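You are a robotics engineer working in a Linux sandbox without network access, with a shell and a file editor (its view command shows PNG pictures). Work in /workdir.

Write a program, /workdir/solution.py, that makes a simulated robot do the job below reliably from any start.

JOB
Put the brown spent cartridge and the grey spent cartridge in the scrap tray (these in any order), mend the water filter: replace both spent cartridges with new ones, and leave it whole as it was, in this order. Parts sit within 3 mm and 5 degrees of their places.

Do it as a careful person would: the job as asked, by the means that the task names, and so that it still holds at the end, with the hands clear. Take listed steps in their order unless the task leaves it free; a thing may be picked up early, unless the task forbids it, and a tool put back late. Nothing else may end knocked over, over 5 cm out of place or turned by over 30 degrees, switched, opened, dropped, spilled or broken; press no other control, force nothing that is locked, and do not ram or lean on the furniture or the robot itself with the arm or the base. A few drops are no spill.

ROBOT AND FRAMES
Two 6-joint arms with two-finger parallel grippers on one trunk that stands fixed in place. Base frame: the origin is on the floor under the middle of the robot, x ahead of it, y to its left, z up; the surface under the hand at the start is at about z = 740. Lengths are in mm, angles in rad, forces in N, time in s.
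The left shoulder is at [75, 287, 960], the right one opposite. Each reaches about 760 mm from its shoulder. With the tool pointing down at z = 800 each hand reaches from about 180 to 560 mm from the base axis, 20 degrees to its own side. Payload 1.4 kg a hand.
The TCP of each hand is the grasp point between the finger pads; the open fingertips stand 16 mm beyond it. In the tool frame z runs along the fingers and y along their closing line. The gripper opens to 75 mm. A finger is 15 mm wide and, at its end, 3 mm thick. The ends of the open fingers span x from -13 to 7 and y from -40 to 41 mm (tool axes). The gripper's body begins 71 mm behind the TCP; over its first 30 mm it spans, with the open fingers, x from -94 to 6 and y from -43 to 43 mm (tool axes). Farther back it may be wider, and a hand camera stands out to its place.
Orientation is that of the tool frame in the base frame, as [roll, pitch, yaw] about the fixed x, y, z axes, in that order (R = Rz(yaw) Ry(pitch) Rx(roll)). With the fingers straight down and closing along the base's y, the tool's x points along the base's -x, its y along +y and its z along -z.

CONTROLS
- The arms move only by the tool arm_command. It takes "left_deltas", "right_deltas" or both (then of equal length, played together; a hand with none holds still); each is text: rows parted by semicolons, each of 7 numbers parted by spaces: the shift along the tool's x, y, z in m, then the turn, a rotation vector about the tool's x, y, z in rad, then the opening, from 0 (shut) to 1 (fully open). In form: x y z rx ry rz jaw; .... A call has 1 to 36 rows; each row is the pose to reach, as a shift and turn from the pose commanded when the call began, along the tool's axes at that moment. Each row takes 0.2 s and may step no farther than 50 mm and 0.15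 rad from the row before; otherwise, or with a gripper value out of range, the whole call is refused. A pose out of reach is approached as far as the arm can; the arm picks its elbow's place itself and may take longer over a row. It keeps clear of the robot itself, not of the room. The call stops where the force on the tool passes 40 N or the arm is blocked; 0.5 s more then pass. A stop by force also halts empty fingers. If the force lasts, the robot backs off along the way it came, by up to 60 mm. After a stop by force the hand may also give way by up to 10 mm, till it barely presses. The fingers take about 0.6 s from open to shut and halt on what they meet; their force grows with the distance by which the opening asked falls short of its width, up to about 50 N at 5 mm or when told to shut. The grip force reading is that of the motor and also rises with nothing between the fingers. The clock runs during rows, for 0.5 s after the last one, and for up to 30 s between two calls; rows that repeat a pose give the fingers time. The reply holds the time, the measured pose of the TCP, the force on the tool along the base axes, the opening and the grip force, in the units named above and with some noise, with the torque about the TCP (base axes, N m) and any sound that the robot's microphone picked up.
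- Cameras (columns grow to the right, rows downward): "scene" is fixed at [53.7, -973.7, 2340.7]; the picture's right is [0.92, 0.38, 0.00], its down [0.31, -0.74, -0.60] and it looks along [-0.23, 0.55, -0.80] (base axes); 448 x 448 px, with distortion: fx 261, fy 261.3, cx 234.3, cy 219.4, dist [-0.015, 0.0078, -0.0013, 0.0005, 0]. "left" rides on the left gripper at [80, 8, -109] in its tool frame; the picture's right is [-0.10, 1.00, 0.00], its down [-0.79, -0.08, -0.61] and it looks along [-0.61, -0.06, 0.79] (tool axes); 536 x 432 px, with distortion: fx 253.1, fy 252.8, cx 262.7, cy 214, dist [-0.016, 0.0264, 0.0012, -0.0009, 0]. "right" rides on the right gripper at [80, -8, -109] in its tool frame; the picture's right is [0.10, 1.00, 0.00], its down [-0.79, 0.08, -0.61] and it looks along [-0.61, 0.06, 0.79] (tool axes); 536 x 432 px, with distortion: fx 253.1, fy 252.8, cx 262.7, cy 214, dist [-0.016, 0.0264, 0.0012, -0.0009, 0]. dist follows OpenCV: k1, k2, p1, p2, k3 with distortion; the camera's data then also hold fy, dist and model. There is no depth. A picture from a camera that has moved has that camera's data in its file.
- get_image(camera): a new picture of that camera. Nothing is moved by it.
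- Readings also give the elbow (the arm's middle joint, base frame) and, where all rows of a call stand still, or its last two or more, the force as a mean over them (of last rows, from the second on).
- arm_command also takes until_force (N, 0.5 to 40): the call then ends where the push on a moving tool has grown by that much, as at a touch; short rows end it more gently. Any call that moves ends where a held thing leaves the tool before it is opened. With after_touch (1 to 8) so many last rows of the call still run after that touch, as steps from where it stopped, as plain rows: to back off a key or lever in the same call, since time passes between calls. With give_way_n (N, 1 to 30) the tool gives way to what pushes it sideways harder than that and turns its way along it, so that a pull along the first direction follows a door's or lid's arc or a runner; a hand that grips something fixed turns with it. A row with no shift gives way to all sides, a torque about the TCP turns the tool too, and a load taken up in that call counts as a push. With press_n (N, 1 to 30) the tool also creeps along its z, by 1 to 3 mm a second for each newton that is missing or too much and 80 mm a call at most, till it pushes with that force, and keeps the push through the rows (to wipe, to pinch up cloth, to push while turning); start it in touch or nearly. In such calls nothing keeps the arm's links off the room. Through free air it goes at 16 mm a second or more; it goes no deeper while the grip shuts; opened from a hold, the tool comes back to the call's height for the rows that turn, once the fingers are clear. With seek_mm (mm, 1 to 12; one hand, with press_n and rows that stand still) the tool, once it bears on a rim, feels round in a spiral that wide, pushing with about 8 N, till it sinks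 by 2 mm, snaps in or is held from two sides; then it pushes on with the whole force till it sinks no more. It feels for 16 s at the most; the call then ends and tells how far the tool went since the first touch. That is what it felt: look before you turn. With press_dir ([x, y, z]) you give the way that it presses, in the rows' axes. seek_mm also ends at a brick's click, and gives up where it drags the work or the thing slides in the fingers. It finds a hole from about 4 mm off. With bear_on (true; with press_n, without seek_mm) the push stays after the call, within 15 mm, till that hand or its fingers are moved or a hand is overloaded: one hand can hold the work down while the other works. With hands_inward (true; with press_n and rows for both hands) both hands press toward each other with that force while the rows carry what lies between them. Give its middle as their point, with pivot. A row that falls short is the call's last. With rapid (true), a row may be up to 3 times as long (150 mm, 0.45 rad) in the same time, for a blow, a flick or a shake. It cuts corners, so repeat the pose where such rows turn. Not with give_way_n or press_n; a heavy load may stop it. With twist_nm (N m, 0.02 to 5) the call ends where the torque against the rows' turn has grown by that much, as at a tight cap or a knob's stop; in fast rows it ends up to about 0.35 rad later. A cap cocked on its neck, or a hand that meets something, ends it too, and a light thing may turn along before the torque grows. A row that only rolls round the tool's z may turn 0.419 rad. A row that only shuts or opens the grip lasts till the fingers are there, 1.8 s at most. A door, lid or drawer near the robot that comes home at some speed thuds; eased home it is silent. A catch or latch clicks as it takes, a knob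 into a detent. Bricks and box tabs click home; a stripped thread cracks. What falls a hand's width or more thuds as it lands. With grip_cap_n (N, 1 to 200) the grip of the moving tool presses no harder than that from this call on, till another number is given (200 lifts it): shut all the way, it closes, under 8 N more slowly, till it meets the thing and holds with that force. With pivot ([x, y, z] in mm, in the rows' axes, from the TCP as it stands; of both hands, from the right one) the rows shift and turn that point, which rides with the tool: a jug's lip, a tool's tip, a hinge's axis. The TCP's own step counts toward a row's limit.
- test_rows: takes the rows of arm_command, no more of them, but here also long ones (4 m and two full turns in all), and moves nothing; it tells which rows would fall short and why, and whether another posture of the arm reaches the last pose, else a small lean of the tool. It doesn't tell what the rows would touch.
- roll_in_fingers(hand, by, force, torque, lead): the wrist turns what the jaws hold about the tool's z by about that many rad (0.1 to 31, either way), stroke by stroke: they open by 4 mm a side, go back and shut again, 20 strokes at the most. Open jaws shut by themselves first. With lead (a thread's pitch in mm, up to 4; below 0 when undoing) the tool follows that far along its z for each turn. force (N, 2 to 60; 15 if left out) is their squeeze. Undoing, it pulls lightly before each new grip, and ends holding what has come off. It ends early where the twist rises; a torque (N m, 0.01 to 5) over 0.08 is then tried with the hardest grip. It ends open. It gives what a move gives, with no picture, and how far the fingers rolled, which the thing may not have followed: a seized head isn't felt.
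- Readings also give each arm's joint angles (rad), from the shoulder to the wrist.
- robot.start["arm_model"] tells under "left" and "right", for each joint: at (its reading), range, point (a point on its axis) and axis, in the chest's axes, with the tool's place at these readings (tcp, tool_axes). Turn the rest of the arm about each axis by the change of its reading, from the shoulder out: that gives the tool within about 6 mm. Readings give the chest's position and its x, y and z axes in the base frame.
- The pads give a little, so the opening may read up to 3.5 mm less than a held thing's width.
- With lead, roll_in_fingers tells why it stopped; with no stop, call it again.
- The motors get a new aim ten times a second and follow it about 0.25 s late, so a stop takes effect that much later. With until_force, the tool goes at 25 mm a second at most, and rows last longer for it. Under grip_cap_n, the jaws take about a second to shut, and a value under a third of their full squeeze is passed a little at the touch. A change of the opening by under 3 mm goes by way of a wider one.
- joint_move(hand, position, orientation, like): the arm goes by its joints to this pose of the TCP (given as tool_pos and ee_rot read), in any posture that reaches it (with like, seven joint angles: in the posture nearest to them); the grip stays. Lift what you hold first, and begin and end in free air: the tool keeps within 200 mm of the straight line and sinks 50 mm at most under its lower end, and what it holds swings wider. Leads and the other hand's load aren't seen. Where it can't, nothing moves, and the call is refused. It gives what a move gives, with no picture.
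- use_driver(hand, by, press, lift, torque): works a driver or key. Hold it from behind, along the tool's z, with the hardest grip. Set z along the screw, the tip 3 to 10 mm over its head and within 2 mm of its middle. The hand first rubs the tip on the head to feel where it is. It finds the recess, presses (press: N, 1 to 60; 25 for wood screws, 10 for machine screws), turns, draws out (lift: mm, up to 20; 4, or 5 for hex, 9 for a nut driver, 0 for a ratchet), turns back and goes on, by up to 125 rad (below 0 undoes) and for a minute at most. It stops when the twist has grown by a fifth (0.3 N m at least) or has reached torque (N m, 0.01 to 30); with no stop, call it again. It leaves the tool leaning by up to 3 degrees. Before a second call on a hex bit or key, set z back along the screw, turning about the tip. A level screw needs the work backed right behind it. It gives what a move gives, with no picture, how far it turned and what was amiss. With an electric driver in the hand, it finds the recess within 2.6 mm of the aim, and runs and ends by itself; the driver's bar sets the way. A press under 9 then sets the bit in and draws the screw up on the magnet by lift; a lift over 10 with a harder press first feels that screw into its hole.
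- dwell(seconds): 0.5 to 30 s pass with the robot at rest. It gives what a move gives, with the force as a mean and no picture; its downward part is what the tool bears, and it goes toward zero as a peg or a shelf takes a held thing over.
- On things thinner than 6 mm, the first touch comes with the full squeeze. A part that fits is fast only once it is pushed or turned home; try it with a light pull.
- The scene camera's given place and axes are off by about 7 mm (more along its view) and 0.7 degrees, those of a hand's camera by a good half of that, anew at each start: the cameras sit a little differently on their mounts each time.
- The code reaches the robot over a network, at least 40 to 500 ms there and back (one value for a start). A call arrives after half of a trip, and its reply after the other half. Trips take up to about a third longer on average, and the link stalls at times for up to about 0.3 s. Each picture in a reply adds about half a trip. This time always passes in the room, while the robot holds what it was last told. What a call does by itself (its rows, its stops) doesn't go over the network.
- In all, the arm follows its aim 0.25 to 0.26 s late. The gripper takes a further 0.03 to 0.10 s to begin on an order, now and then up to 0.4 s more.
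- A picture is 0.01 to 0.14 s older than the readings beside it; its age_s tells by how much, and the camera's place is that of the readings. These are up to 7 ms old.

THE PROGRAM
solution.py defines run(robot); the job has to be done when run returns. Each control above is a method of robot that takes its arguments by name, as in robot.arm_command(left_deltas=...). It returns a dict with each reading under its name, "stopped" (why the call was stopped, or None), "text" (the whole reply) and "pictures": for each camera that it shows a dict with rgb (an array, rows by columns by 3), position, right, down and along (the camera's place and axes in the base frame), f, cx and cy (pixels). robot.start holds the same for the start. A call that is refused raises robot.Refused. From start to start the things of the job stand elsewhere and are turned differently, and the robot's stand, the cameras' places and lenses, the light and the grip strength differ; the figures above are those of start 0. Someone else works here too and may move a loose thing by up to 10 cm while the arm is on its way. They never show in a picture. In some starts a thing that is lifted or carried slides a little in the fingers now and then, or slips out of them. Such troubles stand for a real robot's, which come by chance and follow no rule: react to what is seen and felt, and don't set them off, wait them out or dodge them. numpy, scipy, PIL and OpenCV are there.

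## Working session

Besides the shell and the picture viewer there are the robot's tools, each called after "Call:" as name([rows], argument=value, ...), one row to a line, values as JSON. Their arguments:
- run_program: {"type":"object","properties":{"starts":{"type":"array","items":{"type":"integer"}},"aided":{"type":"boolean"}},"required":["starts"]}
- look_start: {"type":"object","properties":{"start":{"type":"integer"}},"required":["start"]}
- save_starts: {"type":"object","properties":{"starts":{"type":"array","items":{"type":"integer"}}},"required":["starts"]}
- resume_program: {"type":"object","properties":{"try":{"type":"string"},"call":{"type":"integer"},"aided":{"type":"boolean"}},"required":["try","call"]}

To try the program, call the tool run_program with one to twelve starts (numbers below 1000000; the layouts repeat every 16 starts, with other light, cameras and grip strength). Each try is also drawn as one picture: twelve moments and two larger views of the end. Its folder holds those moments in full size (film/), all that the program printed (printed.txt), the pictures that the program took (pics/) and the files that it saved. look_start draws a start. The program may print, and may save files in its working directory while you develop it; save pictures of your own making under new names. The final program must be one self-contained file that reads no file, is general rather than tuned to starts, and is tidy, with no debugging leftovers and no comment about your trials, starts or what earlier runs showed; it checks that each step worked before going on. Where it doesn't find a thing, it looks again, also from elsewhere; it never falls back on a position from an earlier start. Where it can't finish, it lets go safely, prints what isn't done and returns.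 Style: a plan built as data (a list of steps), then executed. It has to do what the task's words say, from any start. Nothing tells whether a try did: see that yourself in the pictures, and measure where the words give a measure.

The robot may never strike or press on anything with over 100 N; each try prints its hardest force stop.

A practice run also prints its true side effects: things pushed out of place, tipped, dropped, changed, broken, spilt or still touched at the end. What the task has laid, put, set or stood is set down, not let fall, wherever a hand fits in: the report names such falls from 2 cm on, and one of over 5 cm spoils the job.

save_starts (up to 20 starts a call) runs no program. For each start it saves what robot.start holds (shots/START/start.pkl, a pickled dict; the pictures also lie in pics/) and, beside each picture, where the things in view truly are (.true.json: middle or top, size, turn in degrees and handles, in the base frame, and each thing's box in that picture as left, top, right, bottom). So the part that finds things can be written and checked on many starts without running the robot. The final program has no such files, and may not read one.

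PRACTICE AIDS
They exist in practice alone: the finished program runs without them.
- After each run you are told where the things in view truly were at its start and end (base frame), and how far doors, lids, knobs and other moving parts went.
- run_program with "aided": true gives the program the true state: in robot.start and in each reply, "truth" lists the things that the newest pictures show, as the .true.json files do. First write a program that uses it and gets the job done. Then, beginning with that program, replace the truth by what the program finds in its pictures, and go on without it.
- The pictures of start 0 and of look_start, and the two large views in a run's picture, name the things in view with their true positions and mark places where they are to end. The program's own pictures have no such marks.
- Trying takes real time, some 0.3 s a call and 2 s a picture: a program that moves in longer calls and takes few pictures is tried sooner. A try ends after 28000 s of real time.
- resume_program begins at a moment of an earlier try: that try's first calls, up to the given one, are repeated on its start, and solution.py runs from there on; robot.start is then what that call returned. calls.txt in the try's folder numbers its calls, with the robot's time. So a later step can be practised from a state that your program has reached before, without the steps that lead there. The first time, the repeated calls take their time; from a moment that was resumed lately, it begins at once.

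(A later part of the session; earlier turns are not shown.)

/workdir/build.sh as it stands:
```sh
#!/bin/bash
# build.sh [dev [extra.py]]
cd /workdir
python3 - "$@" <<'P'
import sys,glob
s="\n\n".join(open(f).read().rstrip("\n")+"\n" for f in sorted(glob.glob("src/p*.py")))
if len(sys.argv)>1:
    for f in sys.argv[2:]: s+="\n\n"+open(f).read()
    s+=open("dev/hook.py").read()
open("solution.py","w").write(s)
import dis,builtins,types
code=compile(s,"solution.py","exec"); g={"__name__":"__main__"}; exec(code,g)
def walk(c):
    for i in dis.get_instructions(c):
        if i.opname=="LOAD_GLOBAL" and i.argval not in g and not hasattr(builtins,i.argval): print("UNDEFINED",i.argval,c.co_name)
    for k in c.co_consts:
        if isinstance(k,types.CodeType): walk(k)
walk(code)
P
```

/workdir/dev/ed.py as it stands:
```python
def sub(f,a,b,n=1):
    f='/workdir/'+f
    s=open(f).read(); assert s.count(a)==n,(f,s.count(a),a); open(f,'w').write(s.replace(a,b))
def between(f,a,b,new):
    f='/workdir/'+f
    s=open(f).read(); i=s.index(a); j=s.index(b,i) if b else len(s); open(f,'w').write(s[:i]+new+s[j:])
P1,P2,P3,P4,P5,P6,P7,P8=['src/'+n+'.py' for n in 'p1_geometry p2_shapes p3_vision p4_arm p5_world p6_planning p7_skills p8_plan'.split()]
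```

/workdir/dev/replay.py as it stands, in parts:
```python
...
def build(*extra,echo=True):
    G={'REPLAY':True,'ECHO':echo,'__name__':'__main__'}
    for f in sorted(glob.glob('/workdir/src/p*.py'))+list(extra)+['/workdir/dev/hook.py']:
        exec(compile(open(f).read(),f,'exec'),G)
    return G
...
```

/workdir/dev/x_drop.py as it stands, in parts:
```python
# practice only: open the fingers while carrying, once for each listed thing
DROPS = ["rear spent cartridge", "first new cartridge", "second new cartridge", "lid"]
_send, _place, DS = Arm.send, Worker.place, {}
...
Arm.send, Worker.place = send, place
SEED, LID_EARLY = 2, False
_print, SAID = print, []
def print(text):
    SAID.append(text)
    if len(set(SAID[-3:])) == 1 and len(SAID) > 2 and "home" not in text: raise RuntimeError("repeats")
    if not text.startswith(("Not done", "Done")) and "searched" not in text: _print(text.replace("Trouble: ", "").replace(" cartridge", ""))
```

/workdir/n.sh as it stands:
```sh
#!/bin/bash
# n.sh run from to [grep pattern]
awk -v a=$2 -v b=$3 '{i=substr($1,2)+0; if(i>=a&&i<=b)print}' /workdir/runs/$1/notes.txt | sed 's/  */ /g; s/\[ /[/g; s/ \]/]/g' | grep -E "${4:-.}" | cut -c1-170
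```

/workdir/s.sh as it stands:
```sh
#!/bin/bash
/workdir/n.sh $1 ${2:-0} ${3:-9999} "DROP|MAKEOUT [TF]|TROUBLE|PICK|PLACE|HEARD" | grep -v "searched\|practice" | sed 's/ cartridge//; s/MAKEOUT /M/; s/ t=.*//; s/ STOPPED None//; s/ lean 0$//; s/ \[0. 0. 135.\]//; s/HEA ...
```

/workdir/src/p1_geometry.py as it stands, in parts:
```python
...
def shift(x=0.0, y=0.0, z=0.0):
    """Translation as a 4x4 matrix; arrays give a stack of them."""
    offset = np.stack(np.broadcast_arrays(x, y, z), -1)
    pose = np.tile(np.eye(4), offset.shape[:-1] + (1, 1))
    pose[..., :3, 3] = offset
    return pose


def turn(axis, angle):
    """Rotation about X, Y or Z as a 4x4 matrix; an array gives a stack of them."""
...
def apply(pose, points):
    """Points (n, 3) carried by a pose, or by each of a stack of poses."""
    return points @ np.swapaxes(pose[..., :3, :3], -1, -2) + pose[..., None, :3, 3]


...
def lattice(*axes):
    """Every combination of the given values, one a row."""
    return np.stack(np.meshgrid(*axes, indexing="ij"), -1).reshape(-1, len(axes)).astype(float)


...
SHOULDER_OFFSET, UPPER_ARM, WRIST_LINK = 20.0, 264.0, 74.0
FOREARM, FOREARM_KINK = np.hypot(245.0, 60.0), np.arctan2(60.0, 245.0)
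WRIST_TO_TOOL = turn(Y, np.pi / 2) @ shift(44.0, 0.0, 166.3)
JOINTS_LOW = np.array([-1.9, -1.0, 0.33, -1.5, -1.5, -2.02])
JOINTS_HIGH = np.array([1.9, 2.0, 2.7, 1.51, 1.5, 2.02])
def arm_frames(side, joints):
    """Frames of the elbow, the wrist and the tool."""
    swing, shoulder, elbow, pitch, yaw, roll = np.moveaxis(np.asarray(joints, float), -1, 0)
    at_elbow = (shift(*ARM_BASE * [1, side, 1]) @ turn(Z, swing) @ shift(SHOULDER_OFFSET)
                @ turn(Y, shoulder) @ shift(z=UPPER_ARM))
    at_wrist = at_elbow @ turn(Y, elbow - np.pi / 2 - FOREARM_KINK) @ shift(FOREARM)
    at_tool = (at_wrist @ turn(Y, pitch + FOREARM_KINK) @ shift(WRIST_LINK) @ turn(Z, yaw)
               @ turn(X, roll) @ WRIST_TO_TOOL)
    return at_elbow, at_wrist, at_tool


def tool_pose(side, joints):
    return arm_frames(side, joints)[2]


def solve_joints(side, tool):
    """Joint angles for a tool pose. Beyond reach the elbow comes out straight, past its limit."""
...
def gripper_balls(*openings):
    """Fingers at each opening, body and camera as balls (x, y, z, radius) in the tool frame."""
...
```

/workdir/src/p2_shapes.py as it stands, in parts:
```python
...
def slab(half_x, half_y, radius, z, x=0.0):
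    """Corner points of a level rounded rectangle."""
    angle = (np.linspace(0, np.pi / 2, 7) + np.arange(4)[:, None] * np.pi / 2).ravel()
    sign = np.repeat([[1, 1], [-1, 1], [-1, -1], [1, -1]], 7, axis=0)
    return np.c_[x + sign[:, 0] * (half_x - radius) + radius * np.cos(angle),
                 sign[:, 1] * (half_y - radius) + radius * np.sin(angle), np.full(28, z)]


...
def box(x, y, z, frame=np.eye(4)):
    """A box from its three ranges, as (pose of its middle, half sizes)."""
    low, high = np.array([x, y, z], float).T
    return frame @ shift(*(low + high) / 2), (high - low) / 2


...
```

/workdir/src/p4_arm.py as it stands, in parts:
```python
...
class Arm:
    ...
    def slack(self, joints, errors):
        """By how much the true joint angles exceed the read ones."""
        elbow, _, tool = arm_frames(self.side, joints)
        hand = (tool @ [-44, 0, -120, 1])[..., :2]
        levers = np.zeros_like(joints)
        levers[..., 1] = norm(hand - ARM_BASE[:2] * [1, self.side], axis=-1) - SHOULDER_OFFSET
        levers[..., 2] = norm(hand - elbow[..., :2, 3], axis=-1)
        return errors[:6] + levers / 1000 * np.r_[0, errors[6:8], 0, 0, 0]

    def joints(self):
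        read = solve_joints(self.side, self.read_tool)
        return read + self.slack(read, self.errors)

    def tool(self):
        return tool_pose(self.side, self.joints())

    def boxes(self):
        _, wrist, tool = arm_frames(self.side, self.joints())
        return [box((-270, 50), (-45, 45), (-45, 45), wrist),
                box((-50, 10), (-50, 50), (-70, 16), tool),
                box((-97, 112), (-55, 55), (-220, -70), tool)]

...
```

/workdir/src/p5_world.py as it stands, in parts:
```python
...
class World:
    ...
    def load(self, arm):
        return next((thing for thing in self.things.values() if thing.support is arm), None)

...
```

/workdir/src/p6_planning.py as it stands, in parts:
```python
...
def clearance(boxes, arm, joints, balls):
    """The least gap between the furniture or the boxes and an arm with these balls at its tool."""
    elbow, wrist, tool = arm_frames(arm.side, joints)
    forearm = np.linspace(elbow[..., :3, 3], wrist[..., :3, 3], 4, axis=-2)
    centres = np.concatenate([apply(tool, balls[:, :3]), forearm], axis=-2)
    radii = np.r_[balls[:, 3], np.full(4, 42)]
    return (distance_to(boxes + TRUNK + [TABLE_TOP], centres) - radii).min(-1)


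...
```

```bash
cd /workdir/dev && cat moves.py | head -30; cat > /tmp/q.py <<'EOF'
import pickle,sys,numpy as np
np.set_printoptions(precision=2,suppress=True,linewidth=200)
L=pickle.load(open(f'/workdir/runs/{sys.argv[1]}/log.pkl','rb'))
for i in range(int(sys.argv[2]),int(sys.argv[3])+1):
    n,k,r=L[i]
    if n!='arm_command':
        print(i,[(t['name'][:6],t['centre']) for t in r.get('truth',[]) if 'centre' in t and t['name'][:3] in ('fil','scr')]); continue
    a=list(k)[0][:-7]
    print(i,a[0],len(k[a+'_deltas'].split(';')),np.array(r[a+'_tool_pos']).round(),np.array(r[a+'_joint angles']),np.array(r[a+'_contact_force']).round(),r['stopped'] and r['stopped'][30:80])
EOF
cp /tmp/q.py q.py; python3 q.py 041_start15 202 240
```

```text
# moves.py run name : when did a thing truly move
import pickle,sys
L=pickle.load(open(f'/workdir/runs/{sys.argv[1]}/log.pkl','rb'));last=None
for i,(n,k,r) in enumerate(L):
    for t in r.get('truth',[]):
        if n in('get_image','start') and sys.argv[2] in t['name'] and 'centre' in t:
            s=(t['centre'],t['yaw'],t['tilt'])
            if s!=last: print(i,'(prev seen',globals().get('j'),')',s)
            last=s;j=i
202 l 14 [233. 199. 899.] [ 0.46 -0.17  0.    2.29  0.93  1.64  0.58] [1. 1. 0.] None
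203 [('filter', [438.0, -96.0, 811.0]), ('scrap ', [308.0, 293.0, 755.0])]
204 l 2 [233. 199. 898.] [ 0.46 -0.16  0.    2.29  0.93  1.64  0.59] [0. 0. 0.] None
205 l 14 [236. 164. 858.] [0.91 0.69 0.   1.76 1.35 1.92 0.04] [-0. 10. 13.] None
206 l 4 [239. 144. 836.] [0.95 0.75 0.   1.71 1.29 1.91 0.04] [-1.  6. 13.] the arm was blocked (forearm on something outside)
207 l 7 [239. 145. 884.] [0.94 0.65 0.   1.67 1.44 1.91 0.03] [ 1.  0. -0.] None
208 l 8 [254. 169. 887.] [ 0.64  0.25  0.    1.97  1.09  1.62 -0.06] [ 1. -2.  1.] None
209 [('filter', [444.0, -118.0, 811.0]), ('scrap ', [308.0, 293.0, 755.0])]
210 l 8 [233. 158. 828.] [0.93 0.75 0.   1.78 1.25 1.91 0.03] [-0.  5.  4.] None
211 [('filter', [444.0, -118.0, 811.0]), ('scrap ', [308.0, 293.0, 755.0])]
212 l 5 [233. 157. 827.] [0.93 0.75 0.   1.77 1.25 1.91 0.04] [-4.  9. 10.] None
213 l 4 [240. 146. 817.] [0.94 0.77 0.   1.75 1.21 1.92 0.04] [-2.  7. 12.] None
214 l 3 [240. 146. 816.] [0.94 0.77 0.   1.75 1.2  1.92 0.04] [-1.  8. 11.] None
215 l 3 [241. 145. 813.] [0.94 0.77 0.   1.76 1.19 1.92 0.04] [ 0.  8. 11.] None
216 l 3 [242. 144. 811.] [0.94 0.77 0.   1.76 1.17 1.92 0.04] [ 0.  8. 11.] None
217 [('filter', [449.0, -128.0, 811.0]), ('scrap ', [308.0, 293.0, 755.0])]
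218 l 6 [240. 153. 783.] [0.94 0.79 0.   1.85 1.03 1.94 0.02] [-0.  0. -1.] the arm was blocked; the commanded pose is now the
219 l 8 [241. 150. 833.] [0.94 0.67 0.   1.82 1.18 1.94 0.02] [-0. -0. -0.] None
220 l 7 [249. 165. 890.] [ 0.68  0.2   0.    2.    1.06  1.62 -0.12] [ 1. -1. -1.] None
221 [('filter', [450.0, -128.0, 811.0]), ('scrap ', [308.0, 293.0, 755.0])]
222 l 8 [233. 152. 822.] [0.95 0.78 0.   1.76 1.24 1.92 0.03] [0. 2. 1.] None
223 [('filter', [450.0, -128.0, 811.0]), ('scrap ', [308.0, 293.0, 755.0])]
224 l 5 [233. 151. 817.] [0.95 0.79 0.   1.76 1.23 1.92 0.03] [-3.  6.  5.] None
225 l 3 [233. 151. 816.] [0.95 0.79 0.   1.76 1.23 1.92 0.04] [-5.  8.  8.] None
226 l 3 [235. 151. 814.] [0.95 0.79 0.   1.76 1.22 1.92 0.04] [ 1. -2. -0.] the arm was blocked; the commanded pose is now the
227 l 7 [236. 150. 861.] [0.95 0.68 0.   1.73 1.35 1.92 0.04] [ 0. -0. -0.] None
228 l 8 [247. 173. 890.] [ 0.65  0.14  0.    2.06  1.02  1.62 -0.07] [ 1. -2.  0.] None
229 [('filter', [452.0, -131.0, 811.0]), ('scrap ', [308.0, 293.0, 755.0])]
230 l 8 [233. 152. 819.] [0.95 0.79 0.   1.76 1.24 1.91 0.03] [-1.  2.  0.] None
231 [('filter', [452.0, -131.0, 811.0]), ('scrap ', [308.0, 293.0, 755.0])]
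232 l 5 [232. 153. 801.] [0.95 0.84 0.   1.75 1.2  1.92 0.04] [-0.  0.  1.] None
233 [('filter', [452.0, -131.0, 811.0]), ('scrap ', [308.0, 293.0, 755.0])]
234 l 5 [229. 171. 779.] [0.93 0.86 0.   1.84 1.08 1.93 0.02] [ 0. -2.  1.] None
235 l 3 [229. 173. 778.] [0.93 0.86 0.   1.85 1.08 1.94 0.02] [ 0. -1.  2.] None
236 l 3 [230. 174. 778.] [0.92 0.86 0.   1.85 1.08 1.94 0.01] [ 0. -2.  1.] None
237 l 2 [229. 175. 778.] [0.92 0.87 0.   1.85 1.08 1.94 0.01] [0. 0. 1.] None
238 l 7 [230. 173. 821.] [0.93 0.74 0.   1.85 1.19 1.94 0.02] [ 1. -0. -2.] None
239 [('filter', [452.0, -131.0, 811.0]), ('scrap ', [308.0, 293.0, 755.0])]
240 l 36 [200. 539. 817.] [-1.38  0.21  0.    2.41  0.47  1.25  1.58] [-0. -3.  0.] None
```

```bash
cd /workdir/dev && cat > t_tmp.py <<'EOF'
from snap import *
G=build(echo=False); globals().update({k:v for k,v in G.items() if k!='__name__'})
L=pickle.load(open('/workdir/runs/041_start15/log.pkl','rb'))
def jug(i):
    t=[t for t in L[i][2]['truth'] if 'filter' in t['name'] and 'centre' in t][0]; return shift(*t['centre'])@turn(Z,np.radians(t['yaw']))@shift(-24.5,0,-71)
for i,j in ((205,203),(206,209),(210,211),(216,217),(222,223),(225,229),(232,233),(236,233)):
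    r=L[i][2]; T=shift(*r['left_tool_pos']); T[:3,:3]=Rotation.from_euler('xyz',r['left_ee_rot']).as_matrix()
    q=solve_joints(1,T); e,wr,t=arm_frames(1,q); J=jug(j)
    pts=apply(J,np.vstack([slab(113,58,11,142),slab(113,58,11,100)]))
    pts=np.vstack([pts,apply(J,lattice(np.arange(-100,100,10),[-58,58],[142])),apply(J,lattice([-113],np.arange(-50,50,10),[142]))])
    w=apply(inv(wr),pts); seg=np.c_[np.clip(w[:,0],-252,0),0*w[:,1:]]; d=norm(w-seg,axis=1)
    B=gripper_balls(75); c=apply(t,B[:,:3]); dd=norm(pts[:,None]-c,axis=2)-B[:,3]; k=np.unravel_index(dd.argmin(),dd.shape)
    print(i,'wrist',wr[:3,3],'nearest in forearm frame',w[d.argmin()],round(d.min()),'| ball',B[k[1]],round(dd.min()),apply(inv(t),pts)[k[0]], 'in jug',apply(inv(J),pts)[k[0]])
print(L[0][2]['arm_model']['left'])
EOF
python3 t_tmp.py; cd ..; ./n.sh 041_start15 150 234 "see . .* jug" | tail -5
```

```text
205 wrist [ 301.2   -7.4 1015.2] nearest in forearm frame [ 92.    3.2 -97.7] 134 | ball [ -44.    0. -170.   44.] 53 [-137.8   -7.8 -144.8] in jug [-113.  -50.  142.]
206 wrist [ 293.8  -25.  1000.6] nearest in forearm frame [ 97.3   2.9 -75. ] 123 | ball [ -44.    0. -170.   44.] 51 [-138.1    0.5 -159.7] in jug [-113.  -47.  142.]
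210 wrist [292.3 -13.1 987.9] nearest in forearm frame [100.8   6.5 -52.6] 114 | ball [ -44.    0. -170.   44.] 53 [-140.6    7.4 -176.9] in jug [-113.  -40.  142.]
216 wrist [290.9 -18.4 982.9] nearest in forearm frame [104.    2.4 -42.9] 113 | ball [ -44.    0. -170.   44.] 52 [-139.7   10.1 -177. ] in jug [-113.  -40.  142.]
222 wrist [288.2 -20.  981.4] nearest in forearm frame [103.8   6.8 -40.8] 112 | ball [ -44.    0. -170.   44.] 58 [-144.1   11.7 -186.5] in jug [-113.  -47.  142.]
225 wrist [287.4 -21.9 975.5] nearest in forearm frame [102.5   5.6 -33.1] 108 | ball [ -44.    0. -170.   44.] 58 [-143.    14.7 -192. ] in jug [-113.  -47.  142.]
232 wrist [290.7 -21.6 957. ] nearest in forearm frame [ 89.4   5.4 -16.7] 91 | ball [ -44.    0. -170.   44.] 53 [-130.9   23.8 -205.1] in jug [-113.  -40.  142.]
236 wrist [287.7  -0.7 933.8] nearest in forearm frame [83.2 10.8 21.6] 87 | ball [ -44.    0. -170.   44.] 68 [-130.4   35.4 -231.9] in jug [-113.  -30.  142.]
{'at': [0.71192, 0.19286, 0.0, 1.42908, 1.51739, 1.57394, 0.70773], 'range': [[-2.58309, 3.01942], [-1.53589, 2.05949], [0.0, 0.0], [0.03491, 3.05433], [-1.53589, 1.53589], [0.03491, 3.10669], [-2.05949, 2.05949]], 'point': [[60.0, 300.0, -40.9], [75.1, 286.9, 0.0], [75.1, 286.9, 0.0], [113.4, 253.9, 259.1], [301.0, 92.0, 306.5], [331.0, 66.1, 232.6], [301.3, 91.9, 197.2]], 'axis': [[0.0, 0.0, -1.0], [0.6533, 0.7571, 0.0], [0.0, 0.0, 0.0], [0.6533, 0.7571, 0.0], [0.6533, 0.7571, 0.0], [0.7571, -0.6533, 0.0022], [-0.0037, -0.0009, 1.0]], 'slides': [False, False, False, False, False, False, False], 'tcp': [257.8, 92.2, 66.0], 'tool_axes': [[-1.0, 0.0042, -0.0037], [0.0042, 1.0, 0.001], [0.0037, 0.0009, -1.0]]}
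[191] see r 180/186 d448 x2 o1 jug [433.4 -93.8 811.2] -51.4 lean 0.6 | err [-4.6 2.2 0.2] 0.6 tilt 0
[191] see r 274/281 d452 x2 o1 jug [433.4 -93.5 811.1] -51.4 lean 0.6 | err [-4.6 2.5 0.1] 0.6 tilt 0
[191] see r 337/344 d411 x3 o1 jug [433.4 -93.4 811.1] -51.4 lean 0.6 | err [-4.6 2.6 0.1] 0.6 tilt 0
[191] see l 71/96 d604 x2 o1 jug [433.3 -93.6 811.1] -51.4 lean 0.6 | err [-4.7 2.4 0.1] 0.6 tilt 0
[191] see l 231/244 d441 x2 o1 jug [433.2 -93.3 811.1] -51.4 lean 0.6 | err [-4.8 2.7 0.1] 0.6 tilt 0
```

```bash
cd /workdir/dev && export OMP_NUM_THREADS=1 && cat > /tmp/e.py <<'EOF'
from ed import *
sub(P1,'"""Frames of the elbow, the wrist and the tool."""','"""Frames of the elbow, the wrist\'s two ends and the tool."""')
sub(P1,'''    at_tool = (at_wrist @ turn(Y, pitch + FOREARM_KINK) @ shift(WRIST_LINK) @ turn(Z, yaw)
               @ turn(X, roll) @ WRIST_TO_TOOL)
    return at_elbow, at_wrist, at_tool
''','''    at_hand = at_wrist @ turn(Y, pitch + FOREARM_KINK) @ shift(WRIST_LINK)
    return at_elbow, at_wrist, at_hand, at_hand @ turn(Z, yaw) @ turn(X, roll) @ WRIST_TO_TOOL
''')
sub(P1,'return arm_frames(side, joints)[2]','return arm_frames(side, joints)[-1]')
sub(P1,'''JOINTS_LOW =''','''WRIST_MOTOR = np.array([[0.0, 0.0, 62.0]])     # stands out from the wrist's end at the hand
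JOINTS_LOW =''')
sub(P4,'elbow, _, tool = arm_frames','elbow, *_, tool = arm_frames')
sub(P4,'''        _, wrist, tool = arm_frames(self.side, self.joints())
        return [box((-270, 50), (-45, 45), (-45, 45), wrist),
''','''        _, wrist, hand, tool = arm_frames(self.side, self.joints())
        return [box((-270, 50), (-45, 45), (-45, 45), wrist),
                box((-60, 32), (-32, 32), (0, 98), hand),
''')
sub(P6,'''    elbow, wrist, tool = arm_frames(arm.side, joints)''','''    elbow, wrist, hand, tool = arm_frames(arm.side, joints)''')
sub(P6,'''    centres = np.concatenate([apply(tool, balls[:, :3]), forearm], axis=-2)
    radii = np.r_[balls[:, 3], np.full(4, 42)]''','''    centres = np.concatenate([apply(tool, balls[:, :3]), forearm, apply(hand, WRIST_MOTOR)], -2)
    radii = np.r_[balls[:, 3], np.full(5, 42)]''')
EOF
PYTHONPATH=. python3 /tmp/e.py && ../build.sh dev && python3 snap.py 041_start14 && python3 t_case.py 'patches_041_start14_1*'; ../n.sh 041_start14 80 175 "DROP|MAKEOUT at|rear" | cut -c1-120 | tail -14; python3 pics.py 4 0.5 041_start15:186-192 >/dev/null; cat pics.py | head -20
```

```text
patches_041_start14_107 rear spent  [422. -11. 884.] [31, 323, 140, 167, 308] 3s
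patches_041_start14_165 rear spent  [422. -11. 884.] [30, 325, 140, 43, 311] 3s
[115] MAKEOUT at [435. -10. 855.] 4
[124] MAKEOUT at [520. 290. 815.] 4
[134] MAKEOUT at [505. -120. 855.] 4
[143] MAKEOUT at [390. -175. 895.] 4
[143] TROUBLE the rear spent cartridge is nowhere to be seen
[143] LOCATE rear spent cartridge
[143] SEARCH rear spent cartridge
[174] MAKEOUT at [400. 10. 915.] 4
[174] see r 49/63 d320 x0 o0 rear spent [414.5 -4.2 885.5] -56.0 lean 1.0 | err [-7.5 6.8 1.5] 1.0 tilt 0
[174] see r 49/54 d324 x1 o0 rear spent [414.6 -3.8 885.3] -56.0 lean 0.8 | err [-7.4 7.2 1.3] 1.0 tilt 0
[174] see r 67/84 d294 x1 o1 rear spent [414.5 -4.3 885.6] -55.8 lean 0.8 | err [-7.5 6.7 1.6] 1.2 tilt 0
[174] see l 56/66 d426 x0 o1 rear spent [414.6 -4.4 885.8] -55.8 lean 0.8 | err [-7.4 6.6 1.8] 1.2 tilt 0
[174] TROUBLE the rear spent cartridge had to be searched for
[174] LOCATE rear spent cartridge
# pics.py cols scale run:from-to ... : all logged pictures in the ranges (upright)
from replay import *
a=[];k=float(sys.argv[2])
for spec in sys.argv[3:]:
    run,r=spec.split(':');lo,hi=map(int,r.split('-'));L=Replay(run).log
    for i in range(lo,hi+1):
        if L[i][0]=='get_image':
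            im=list(L[i][2]['pictures'].values())[0]['rgb'][:300,:,::-1][::-1,::-1]
            im=cv2.resize(im,None,fx=k,fy=k,interpolation=cv2.INTER_CUBIC if k>1 else cv2.INTER_AREA);cv2.putText(im,run[-2:]+':'+str(i),(3,14),0,.5,(0,255,255));a.append(im)
mont(a,int(sys.argv[1]))
```

```bash
cd /workdir && sed -i 's/SEED, LID_EARLY = 2, False/SEED, LID_EARLY = 3, False/; s/^DROPS = \["rear/DROPS = ["front/' dev/x_drop.py && ./build.sh dev dev/x_drop.py
```

```text
(no output)
```

Call:
run_program(starts=[49,50,51,52,53,54,55,56], aided=true)

```text
start 49: the program ran to its end; ended at 859 s after 345 calls; force stops 0; side effects: none; picture: runs/042_start49/film.png
truly, at the start (base frame, mm): scrap tray top [718.0, 46.0, 744.0], turned -135.0 degrees; spent cartridge middle [393.0, 17.0, 828.0], turned -131.0 degrees; filter jug middle [416.0, 40.0, 811.0], turned -131.0 degrees; new cartridge middle [482.0, -89.0, 783.0], turned -77.0 degrees; new cartridge middle [446.0, -238.0, 783.0], turned 112.0 degrees; jug lid middle [432.0, 59.0, 894.0], turned -131.0 degrees
truly, at the end (base frame, mm): spent cartridge middle [660.0, 59.0, 787.0], turned 135.0 degrees; spent cartridge middle [708.0, 11.0, 787.0], turned -150.0 degrees; filter jug middle [416.0, 40.0, 811.0], turned -131.0 degrees; new cartridge middle [482.0, -89.0, 783.0], turned -77.0 degrees; new cartridge middle [178.0, -140.0, 766.0], turned -38.0 degrees; jug lid middle [270.0, -326.0, 758.0], turned 91.0 degrees
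practice drop
practice drop
the first new is nowhere to be seen
the first new is nowhere to be seen
RuntimeError: repeats

start 50: the program ran to its end; ended at 869 s after 385 calls; force stops 0; side effects: wf new on the floor; picture: runs/042_start50/film.png
truly, at the start (base frame, mm): scrap tray top [308.0, 293.0, 744.0], turned -45.0 degrees; spent cartridge middle [454.0, 0.0, 828.0], turned -37.0 degrees; filter jug middle [429.0, 22.0, 811.0], turned -37.0 degrees; new cartridge middle [476.0, 187.0, 783.0], turned 168.0 degrees; new cartridge middle [633.0, -109.0, 783.0], turned 23.0 degrees; jug lid middle [409.0, 37.0, 894.0], turned -37.0 degrees; scrap tray middle [308.0, 293.0, 755.0], turned -45.0 degrees
truly, at the end (base frame, mm): spent cartridge middle [362.0, 306.0, 787.0], turned -105.0 degrees; spent cartridge middle [291.0, 234.0, 787.0], turned -105.0 degrees; filter jug middle [429.0, 22.0, 811.0], turned -37.0 degrees; new cartridge middle [382.0, 54.0, 828.0], turned -37.0 degrees; new cartridge middle [-238.0, -136.0, 26.0], turned -123.0 degrees; jug lid middle [580.0, -279.0, 758.0], turned -45.0 degrees; scrap tray middle [308.0, 293.0, 755.0], turned -45.0 degrees
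practice drop
stopped in row 12 (left hand): the held thing left the tool; the commanded pose is now the measured one
practice drop
the second new is nowhere to be seen
the second new is nowhere to be seen
RuntimeError: repeats

start 51: the program ran to its end; ended at 648 s after 325 calls; force stops 0; side effects: wf new was dropped, not set down; wf new was dropped, not set down; wf spent was dropped, not set down; picture: runs/042_start51/film.png
truly, at the start (base frame, mm): scrap tray top [449.0, 223.0, 744.0], turned -45.0 degrees; filter jug middle [473.0, -58.0, 811.0], turned -40.0 degrees; new cartridge middle [698.0, -92.0, 783.0], turned 38.0 degrees; new cartridge middle [539.0, 74.0, 783.0], turned -100.0 degrees; jug lid middle [454.0, -42.0, 894.0], turned -40.0 degrees; scrap tray middle [449.0, 223.0, 755.0], turned -45.0 degrees
truly, at the end (base frame, mm): spent cartridge middle [520.0, 247.0, 787.0], turned 136.0 degrees; scrap tray top [451.0, 237.0, 744.0], turned -44.0 degrees; spent cartridge middle [440.0, 169.0, 787.0], turned -60.0 degrees; filter jug middle [472.0, -59.0, 811.0], turned -40.0 degrees; new cartridge middle [884.0, -158.0, 766.0], turned -5.0 degrees; new cartridge middle [427.0, -25.0, 828.0], turned -40.0 degrees; jug lid middle [339.0, 402.0, 758.0], turned 46.0 degrees
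practice drop
practice drop
practice drop
no hand can take the second new there
no hand can take the second new there
RuntimeError: repeats

start 52: the program ran to its end; ended at 1152 s after 515 calls; force stops 0; side effects: wf lid on the floor; wf lid was dropped, not set down; wf new was dropped, not set down; wf spent was dropped, not set down; picture: runs/042_start52/film.png
truly, at the start (base frame, mm): spent cartridge middle [380.0, -61.0, 828.0], turned -24.0 degrees; scrap tray top [308.0, 294.0, 744.0], turned -45.0 degrees; spent cartridge middle [462.0, -98.0, 828.0], turned -24.0 degrees; filter jug middle [433.0, -82.0, 811.0], turned -24.0 degrees; new cartridge middle [487.0, 143.0, 783.0], turned -40.0 degrees; new cartridge middle [644.0, -58.0, 783.0], turned 55.0 degrees; jug lid middle [411.0, -72.0, 894.0], turned -24.0 degrees; scrap tray middle [308.0, 294.0, 755.0], turned -45.0 degrees; leaflet middle [701.0, 169.0, 873.0], turned -41.0 degrees
truly, at the end (base frame, mm): spent cartridge middle [361.0, 306.0, 787.0], turned -91.0 degrees; spent cartridge middle [296.0, 238.0, 787.0], turned 60.0 degrees; filter jug middle [433.0, -82.0, 811.0], turned -24.0 degrees; new cartridge middle [381.0, -61.0, 828.0], turned -24.0 degrees; new cartridge middle [462.0, -98.0, 828.0], turned -24.0 degrees; jug lid middle [289.0, -280.0, 18.0], turned -133.0 degrees; scrap tray middle [300.0, 296.0, 755.0], turned -46.0 degrees
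practice drop
practice drop
practice drop
the right arm has no clear way
practice drop
the lid is nowhere to be seen
the lid is nowhere to be seen
RuntimeError: repeats

start 53: the program ran to its end; ended at 711 s after 260 calls; force stops 0; side effects: wf spent on the floor; picture: runs/042_start53/film.png
truly, at the start (base frame, mm): spent cartridge middle [414.0, -17.0, 828.0], turned -49.0 degrees; scrap tray top [378.0, 223.0, 744.0], turned -45.0 degrees; spent cartridge middle [473.0, -84.0, 828.0], turned -49.0 degrees; filter jug middle [453.0, -58.0, 811.0], turned -49.0 degrees; new cartridge middle [512.0, 116.0, 783.0], turned 103.0 degrees; new cartridge middle [673.0, -160.0, 783.0], turned -29.0 degrees; jug lid middle [437.0, -39.0, 894.0], turned -49.0 degrees; scrap tray middle [378.0, 223.0, 755.0], turned -45.0 degrees; leaflet middle [657.0, 284.0, 873.0], turned -52.0 degrees
truly, at the end (base frame, mm): spent cartridge middle [964.0, -397.0, 26.0], turned 165.0 degrees; scrap tray top [378.0, 223.0, 744.0], turned -45.0 degrees; spent cartridge middle [473.0, -84.0, 828.0], turned -49.0 degrees; filter jug middle [453.0, -58.0, 811.0], turned -49.0 degrees; new cartridge middle [506.0, 109.0, 783.0], turned 105.0 degrees; new cartridge middle [673.0, -160.0, 783.0], turned -29.0 degrees; jug lid middle [316.0, 451.0, 758.0], turned 46.0 degrees; scrap tray middle [378.0, 223.0, 755.0], turned -45.0 degrees
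practice drop
the front spent is nowhere to be seen
the front spent is nowhere to be seen
RuntimeError: repeats

start 54: the program ran to its end; ended at 469 s after 234 calls; force stops 6, the hardest at 40 N; side effects: none; picture: runs/042_start54/film.png
truly, at the start (base frame, mm): spent cartridge middle [489.0, -160.0, 828.0], turned -40.0 degrees; scrap tray top [378.0, 223.0, 744.0], turned -45.0 degrees; filter jug middle [534.0, -194.0, 811.0], turned -40.0 degrees; new cartridge middle [579.0, -35.0, 783.0], turned 130.0 degrees; new cartridge middle [473.0, 53.0, 783.0], turned 51.0 degrees; jug lid middle [515.0, -178.0, 894.0], turned -40.0 degrees; scrap tray middle [378.0, 223.0, 755.0], turned -45.0 degrees
truly, at the end (base frame, mm): spent cartridge middle [443.0, 234.0, 787.0], turned 31.0 degrees; scrap tray top [378.0, 223.0, 744.0], turned -45.0 degrees; spent cartridge middle [368.0, 160.0, 787.0], turned 16.0 degrees; filter jug middle [534.0, -194.0, 811.0], turned -40.0 degrees; new cartridge middle [579.0, -35.0, 783.0], turned 130.0 degrees; new cartridge middle [528.0, 37.0, 783.0], turned 115.0 degrees; jug lid middle [321.0, 1.0, 758.0], turned 135.0 degrees; scrap tray middle [378.0, 223.0, 755.0], turned -45.0 degrees
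practice drop
practice drop
stopped in row 2 (right hand): the force on the tool passed its limit at 40 N (the readings are from after the stop); the commanded pose is now the measured one
stopped in row 8 (right hand): the force on the tool passed its limit at 40 N (the readings are from after the stop); the commanded pose is now the measured one
stopped in row 5 (right hand): the force on the tool passed its limit at 40 N (the readings are from after the stop); the commanded pose is now the measured one
stopped in row 5 (right hand): the force on the tool passed its limit at 40 N (the readings are from after the stop); the commanded pose is now the measured one
RuntimeError: repeats

start 55: the program ran to its end; ended at 885 s after 390 calls; force stops 2, the hardest at 40 N; side effects: none; picture: runs/042_start55/film.png
truly, at the start (base frame, mm): scrap tray top [308.0, 294.0, 744.0], turned -45.0 degrees; filter jug middle [470.0, -125.0, 811.0], turned -66.0 degrees; new cartridge middle [492.0, 92.0, 783.0], turned -19.0 degrees; new cartridge middle [681.0, -83.0, 783.0], turned 156.0 degrees; jug lid middle [460.0, -102.0, 894.0], turned -66.0 degrees; scrap tray middle [308.0, 294.0, 755.0], turned -45.0 degrees
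truly, at the end (base frame, mm): spent cartridge middle [314.0, 354.0, 772.0], turned 171.0 degrees; scrap tray top [312.0, 298.0, 744.0], turned -44.0 degrees; spent cartridge middle [295.0, 229.0, 787.0], turned -30.0 degrees; filter jug middle [470.0, -125.0, 811.0], turned -66.0 degrees; new cartridge middle [444.0, -75.0, 828.0], turned -66.0 degrees; new cartridge middle [817.0, -15.0, 769.0], turned -67.0 degrees; jug lid middle [246.0, 547.0, 758.0], turned -2.0 degrees; scrap tray middle [312.0, 298.0, 755.0], turned -44.0 degrees
practice drop
practice drop
stopped in row 3 (left hand): the force on the tool passed its limit at 40 N (the readings are from after the stop); the commanded pose is now the measured one
stopped in row 3 (left hand): the force on the tool passed its limit at 40 N (the readings are from after the stop); the commanded pose is now the measured one
the fingers missed the first new
practice drop
no hand can take the second new there
no hand can take the second new there
RuntimeError: repeats

start 56: the program ran to its end; ended at 315 s after 129 calls; force stops 0; side effects: none; picture: runs/042_start56/film.png
truly, at the start (base frame, mm): spent cartridge middle [406.0, -65.0, 828.0], turned -38.0 degrees; scrap tray top [308.0, 294.0, 744.0], turned -45.0 degrees; filter jug middle [453.0, -97.0, 811.0], turned -38.0 degrees; new cartridge middle [546.0, 48.0, 783.0], turned 69.0 degrees; new cartridge middle [678.0, 44.0, 783.0], turned 130.0 degrees; jug lid middle [433.0, -82.0, 894.0], turned -38.0 degrees; scrap tray middle [308.0, 294.0, 755.0], turned -45.0 degrees
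truly, at the end (base frame, mm): spent cartridge middle [505.0, -21.0, 767.0], turned 41.0 degrees; scrap tray top [308.0, 294.0, 744.0], turned -45.0 degrees; spent cartridge middle [477.0, -120.0, 828.0], turned -38.0 degrees; filter jug middle [453.0, -97.0, 811.0], turned -38.0 degrees; new cartridge middle [539.0, 63.0, 783.0], turned 56.0 degrees; new cartridge middle [678.0, 44.0, 783.0], turned 130.0 degrees; jug lid middle [335.0, 113.0, 758.0], turned 24.0 degrees; scrap tray middle [308.0, 294.0, 755.0], turned -45.0 degrees
practice drop
no hand can take the front spent there
no hand can take the front spent there
RuntimeError: repeats
```

```bash
cd /workdir; ./s.sh 042_start54 130; ./s.sh 042_start55 130 300;  ./n.sh 042_start49 150 400 "DROP|MAKEOUT [aTF]" | cut -c1-50 | tr '\n' ';'; cd dev; export OMP_NUM_THREADS=1; (python3 snap.py 042_start49 042_start54 &  python3 snap.py 042_start56 042_start55; wait)
```

```text
[130] ^ R rear spent w12 t30 h180;[140] v R rear spent tray [-35. 52. 4.];[149] ^ R first new w12 t20 h180;[159] v R first new jug [-32.5 0. 45.];[160] DROP [466.1 -116.1 1003.];[194] MTrue;[196] ^ R first new w52 t45 h-144;[210] v R first new None [475. -25. 740.];[212] None STOPPED stopped in row 2 (right hand): the force on t;[212] TROUBLE stopped in row 2 (right hand): the force on the to;[214] None STOPPED stopped in row 8 (right hand): the force on t;[214] TROUBLE stopped in row 8 (right hand): the force on the to;[216] None STOPPED stopped in row 5 (right hand): the force on t;[216] TROUBLE stopped in row 5 (right hand): the force on the to;[218] None STOPPED stopped in row 5 (right hand): the force on t;[218] TROUBLE stopped in row 5 (right hand): the force on the to;[220] None STOPPED stopped in row 5 (right hand): the force on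 t;[220] TROUBLE stopped in row 5 (right hand): the force on the to;[222] None STOPPED stopped in row 6 (right hand): the force on t;[222] TROUBLE stopped in row 6 (right hand): the force on the to;[222] v R first new None [500. 25. 740.];
[136] ^ L first new w12 t40 h180;[150] v L first new jug [-32.5 0. 45.];[151] DROP [503.4 96.8 937.];[152] thud;[194] MTrue;[196] ^ L first new w20 t40 h163;[205] None STOPPED stopped in row 3 (left hand): the force on th;[205] TROUBLE stopped in row 3 (left hand): the force on the too;[210] ^ L first new w20 t40 h163;[222] None STOPPED stopped in row 3 (left hand): the force on th;[222] TROUBLE stopped in row 3 (left hand): the force on the too;[225] ^ L first new w20 t40 h163;[241] TROUBLE the fingers missed the first new;[281] MTrue;[283] ^ L first new w12 t50 h180;[293] v L first new jug [-32.5 0. 45.];
[160] DROP [270.3 -128.5 870.9];[203] MAKEOUT at [175. -155. 795.] 4;[203] MAKEOUT False;[211] MAKEOUT at [500. -380. 815.] 4;[211] MAKEOUT False;[223] MAKEOUT at [645. -220. 815.] 4;[223] MAKEOUT False;[261] MAKEOUT at [175. -155. 795.] 4;[261] MAKEOUT False;[269] MAKEOUT at [500. -380. 815.] 4;[269] MAKEOUT False;[278] MAKEOUT at [125. -185. 755.] 4;[278] MAKEOUT False;[316] MAKEOUT at [195. -210. 755.] 4;[316] MAKEOUT False;[325] MAKEOUT at [490. -70. 815.] 4;[325] MAKEOUT False;[334] MAKEOUT at [680. -210. 795.] 4;[334] MAKEOUT False;[344] MAKEOUT at [175. -155. 795.] 4;[344] MAKEOUT False;
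```

```bash
cd /workdir && ./n.sh 042_start54 196 228 | grep -v "fitv\|spent\|tray\|lid\|second\| jug \|TROUBLE\|HEARD"; cd dev; python3 q.py 042_start54 206 226 | cut -c1-110; python3 pics.py 4 0.6 042_start54:194-211 042_start49:195-203
```

```text
[196] see r 78/94 d253 x1 o1 first new c [469.3 -167.9 861.6] -94.0 lean 96.7 | err [-21.7 -7.9 0.6] -0.0 tilt 97
[196] best_hold inf None 1
[196] best_hold 31.3 right 1183
[196] PICK right first new cartridge w52 tilt 45 head -144 t=399.0
[199] see r 35/42 d199 x1 o1 first new c [468.9 -168. 861.7] -94.0 lean 96.7 | err [-22.1 -8. 0.7] -0.0 tilt 97
[202] see r NO first new c [468.9 -168. 861.7] -94.0 lean 96.7 | err [-22.1 -8. 0.7] -0.0 tilt 97
[210] see r 103/107 d172 x1 o1 first new c [466.9 -170.2 971.5] -90.2 lean 94.2 | err [-20.1 -8.2 0.5] 0.8 tilt 95
[210] PLACE right first new cartridge None [475. -25. 740.] lean 0
[222] PLACE right first new cartridge None [500. 25. 740.] lean 0
[224] see r 86/89 d172 x0 o1 first new c [501.7 22.5 835.5] 112.4 lean 0.9 | err [-32.3 -19.5 -24.5] -0.6 tilt 5
206 r 3 [ 496. -149.  888.] [ 0.38  0.27  0.    2.23 -0.34  1.76  0.23] [0. 0. 1.] None
207 r 3 [ 496. -149.  888.] [ 0.38  0.27  0.    2.23 -0.34  1.76  0.23] [1. 2. 2.] None
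208 r 2 [ 494. -149.  885.] [ 0.38  0.27  0.    2.24 -0.35  1.76  0.22] [ 2. -1.  0.] None
209 r 15 [ 491. -151.  996.] [0.38 0.07 0.   1.95 0.17 1.75 0.22] [ 0. -1. -1.] None
210 [('filter', [534.0, -194.0, 811.0]), ('scrap ', [378.0, 223.0, 755.0])]
211 r 24 [489.   7. 804.] [ 0.88  1.42  0.    0.47  1.28  2.26 -1.15] [ -6. -10.  -1.] None
212 r 3 [491.  11. 787.] [ 0.89  1.45  0.    0.48  1.22  2.26 -1.15] [ 6.  7. -4.]  the force on the tool pass
213 r 2 [487.   7. 787.] [ 0.89  1.45  0.    0.48  1.25  2.26 -1.15] [ 6.  8. -4.] None
214 r 8 [495.  18. 819.] [ 0.89  1.38  0.    0.48  1.23  2.25 -1.15] [ 4.  4. -3.]  the force on the tool pass
215 r 2 [494.  17. 821.] [ 0.89  1.38  0.    0.47  1.25  2.25 -1.15] [ 5.  7. -2.] None
216 r 9 [495.  20. 828.] [ 0.89  1.35  0.    0.5   1.23  2.23 -1.15] [ 4.  6. -3.]  the force on the tool pass
217 r 2 [493.  18. 826.] [ 0.89  1.36  0.    0.49  1.25  2.23 -1.15] [ 5.  7. -3.] None
218 r 8 [497.  24. 831.] [ 0.89  1.36  0.    0.46  1.24  2.22 -1.15] [ 5.  8. -3.]  the force on the tool pass
219 r 2 [493.  20. 820.] [ 0.89  1.38  0.    0.46  1.25  2.22 -1.15] [ 6.  8. -3.] None
220 r 8 [488.  18. 808.] [ 0.89  1.39  0.    0.49  1.24  2.21 -1.15] [ -7. -10.  -3.]  the force on the tool p
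221 r 2 [484.  12. 801.] [ 0.89  1.4   0.    0.49  1.27  2.21 -1.15] [ -7. -12.  -4.] None
222 r 8 [492.  22. 822.] [ 0.88  1.36  0.    0.48  1.24  2.2  -1.15] [ 7.  9. -3.]  the force on the tool pass
223 r 6 [504.  39. 831.] [ 0.91  1.17  0.    0.91  0.88  2.3  -1.65] [ 6.  9. -3.] None
224 [('filter', [534.0, -194.0, 811.0]), ('scrap ', [378.0, 223.0, 755.0])]
225 r 6 [506.  42. 810.] [ 0.91  1.2   0.    0.95  0.78  2.3  -1.65] [-0. -2.  1.] None
226 r 3 [506.  42. 801.] [ 0.92  1.22  0.    0.94  0.78  2.31 -1.65] [-2. -4. -0.] None
```

View /workdir/dev/m.png

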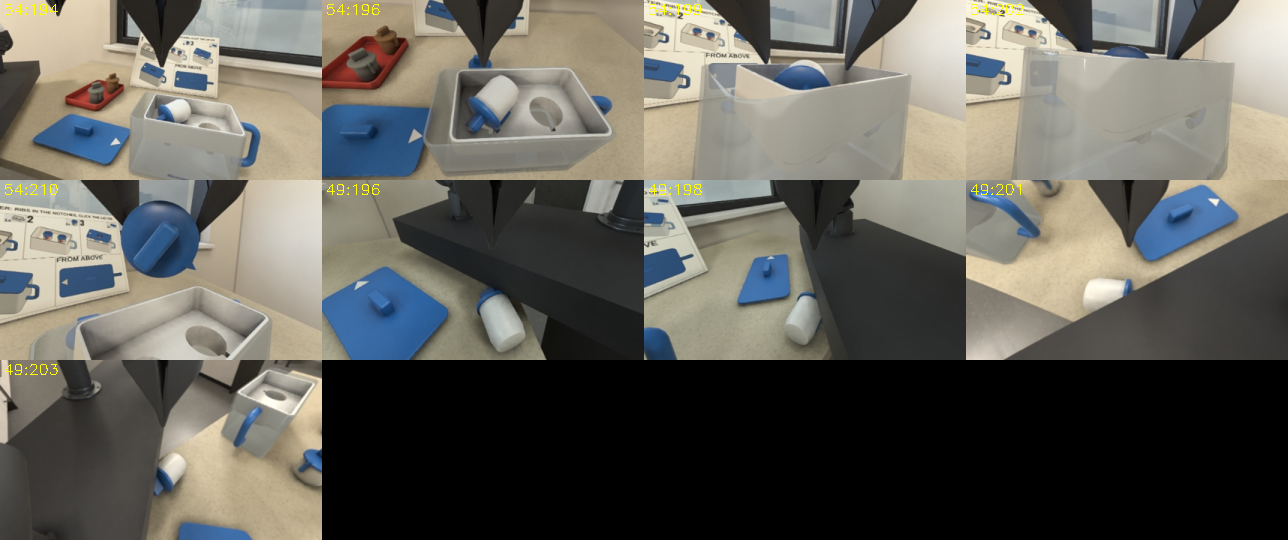

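```bash
cd /workdir/dev && cat > t_tmp.py <<'EOF'
import pickle,glob,numpy as np
np.set_printoptions(precision=2,suppress=True,linewidth=200)
R=[]
for f in sorted(glob.glob('/workdir/runs/03[5-9]*/log.pkl')+glob.glob('/workdir/runs/04*/log.pkl')):
    L=pickle.load(open(f,'rb'))
    for i,(n,k,r) in enumerate(L):
        if n=='arm_command':
            a=list(k)[0][:-7]; q=np.array(r[a+'_joint angles']); s='force' in (r['stopped'] or '')
            R.append((q[3],s))
            if s and '54' not in f: print(f[14:25],i,a,q,r[a+'_tool_pos'],r[a+'_contact_force'])
R=np.array(R)
for lo in np.arange(0.3,1,0.1): m=(R[:,0]>=lo)&(R[:,0]<lo+0.1); print(round(lo,1),m.sum(),R[m,1].sum())
EOF
python3 t_tmp.py; cd ..;  ./n.sh 042_start55 196 242 | grep -v "fitv\|spent\|tray\| lid\|second\| jug \|TROUBLE\|HEARD\|best_\|LOCATE" | cut -c1-125; cd dev;  python3 pics.py 4 0.6 042_start55:196-243 042_start56:120-129
```

```text
042_start55 205 left [ 1.    0.68  0.    2.24  0.08  2.43 -1.01] [348.6, 130.5, 785.4] [0.4, -1.1, 1.4]
042_start55 222 left [ 1.01  0.68  0.    2.23  0.11  2.43 -1.02] [345.5, 129.0, 785.2] [-0.2, -0.2, 0.3]
0.3 13 0.0
0.4 26 6.0
0.5 43 0.0
0.6 117 0.0
0.7 167 0.0
0.8 286 0.0
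0.9 432 0.0
[196] see l 89/100 d249 x2 o1 first new c [372.7 188. 766.8] -41.4 lean 84.6 | err [-9.3 11. 0.8] 1.6 tilt 85
[196] PICK left first new cartridge w20 tilt 40 head 163 t=431.5
[199] see l 89/92 d226 x3 o1 first new c [373.3 187.3 766.7] -41.5 lean 84.5 | err [-8.7 10.3 0.7] 1.5 tilt 85
[200] glide l [330.9 142.5 795.4] miss [-0.7 1. 0.6] [0. 0.6 0.2] F [0.1 0.8 0.5] w 50.0
[201] see l 98/102 d209 x1 o1 first new c [373.5 187.2 766.6] -41.6 lean 84.5 | err [-8.5 10.2 0.6] 1.4 tilt 85
[202] glide l [350.5 154.6 776.] miss [-3.5 -11.8 8.3] [0.3 1.3 -2.4] F [-6.1 -2.4 10.2] w 49.7
[203] glide l [350.5 154.6 776.] miss [-2.6 -10.4 7.] [0.1 1.7 -2.2] F [-11.3 -2.4 19.6] w 49.7
[204] glide l [350.5 154.6 776.] miss [-2.5 -9.5 7.1] [-0.5 1.2 -2.] F [-12.4 -3.8 20.6] w 49.9
[206] glide l [350. 146.4 835.3] miss [-1.9 2.8 -2.4] [0.2 0.2 0.4] F [0.4 0.3 -1.] w 49.9
[208] see l NO first new c [373.5 187.2 766.6] -41.6 lean 84.5 | err [-5.5 8.2 0.6] -0.6 tilt 85
[210] see l 46/80 d271 x10 o1 first new c [372.8 187.6 766.6] -41.5 lean 84.6 | err [-6.2 8.6 0.6] -0.5 tilt 85
[210] PICK left first new cartridge w20 tilt 40 head 163 t=458.9
[212] see l NO first new c [372.8 187.5 766.6] -41.5 lean 84.6 | err [-6.2 8.5 0.6] -0.5 tilt 85
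[214] see l 59/98 d240 x2 o1 first new c [372.8 187.7 766.5] -41.5 lean 84.5 | err [-6.2 8.7 0.5] -0.5 tilt 85
[216] see l NO first new c [372.7 187.7 766.4] -41.5 lean 84.5 | err [-6.3 8.7 0.4] -0.5 tilt 85
[217] glide l [330.3 142.9 795.1] miss [-0.2 2.3 -0.] [-0.3 0.1 0.8] F [0.4 -1.2 0.6] w 49.9
[218] glide l [330.3 142.9 795.1] miss [0. 0.6 -1.5] [-0.2 -0.2 0.2] F [0.5 -0.7 0.2] w 49.9
[219] see l NO first new c [372.7 187.7 766.4] -41.5 lean 84.5 | err [-6.3 8.7 0.4] -0.5 tilt 85
[220] glide l [349.7 155.1 775.8] miss [-4.3 -11.4 8.7] [0.5 1.4 -2.7] F [-7.8 -3.9 12.] w 49.9
[221] glide l [349.7 155.1 775.8] miss [-3.3 -9.3 8.] [0.3 1.1 -2.2] F [-11.6 -2.1 19.6] w 49.9
[223] glide l [346.9 144.8 835.] miss [-0.8 1.5 -3.3] [0. 0.1 0.1] F [-0.5 -0.2 -0.8] w 50.3
[225] see l 50/81 d237 x9 o1 first new c [373. 187.4 766.5] -41.5 lean 84.5 | err [-14. 14.4 0.5] 2.5 tilt 85
[225] PICK left first new cartridge w20 tilt 40 head 163 t=490.7
[227] see l NO first new c [373.1 187.4 766.5] -41.5 lean 84.5 | err [-13.9 14.4 0.5] 2.5 tilt 85
[229] see l 71/95 d244 x5 o1 first new c [373.2 187.3 766.5] -41.5 lean 84.5 | err [-13.8 14.3 0.5] 2.5 tilt 85
[231] see l NO first new c [373.3 187.3 766.5] -41.4 lean 84.5 | err [-13.7 14.3 0.5] 2.6 tilt 85
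[232] glide l [330.8 142.6 795.2] miss [-0.1 2.4 0.2] [-0.7 -0.1 0.5] F [-0.3 -0.5 0.6] w 50.3
[233] glide l [330.8 142.6 795.2] miss [-0.7 1.6 -1.4] [0. 0.1 0.3] F [0.7 1.9 1.3] w 50.3
[234] glide l [330.8 142.6 795.2] miss [0.2 0.8 -0.8] [0.1 0.1 -0.] F [1. -0.2 -1.] w 50.3
[235] see l NO first new c [373.3 187.2 766.5] -41.4 lean 84.5 | err [-13.7 14.2 0.5] 2.6 tilt 85
[236] glide l [350.3 154.7 775.9] miss [-2.5 -10.9 9.1] [0.7 0.8 -2.5] F [-6.6 -4. 10.1] w 49.9
[237] glide l [350.3 154.7 775.9] miss [-2.1 -9.3 8.4] [0.6 0.8 -1.9] F [-10.9 -2.2 18.2] w 49.9
[238] glide l [350.3 154.7 775.9] miss [-1.8 -8.6 8.] [0.3 0.7 -1.8] F [-12.2 -4.2 21.] w 49.9
[239] glide l [350.3 154.7 775.9] miss [-2.9 -6.9 7.5] [-0.5 0.6 -1.2] F [-11.3 -3.4 18.8] w 49.9
[240] glide l [350.3 154.7 775.9] miss [-2.9 -6.6 7.5] [-0.5 0.5 -1.1] F [-12.2 -3.4 19.8] w 49.9
[241] glide l [330.8 142.5 795.2] miss [6.2 10.6 -6.1] [-1.3 -2.9 2.9] F [0.4 2.2 2.3] w 49.9
[242] glide l [337. 153.1 839.] miss [-0.4 2.2 -3.] [-0.2 -0.2 0.2] F [-0.9 -0.6 -1.1] w 49.9
[242] SEARCH first new cartridge
```

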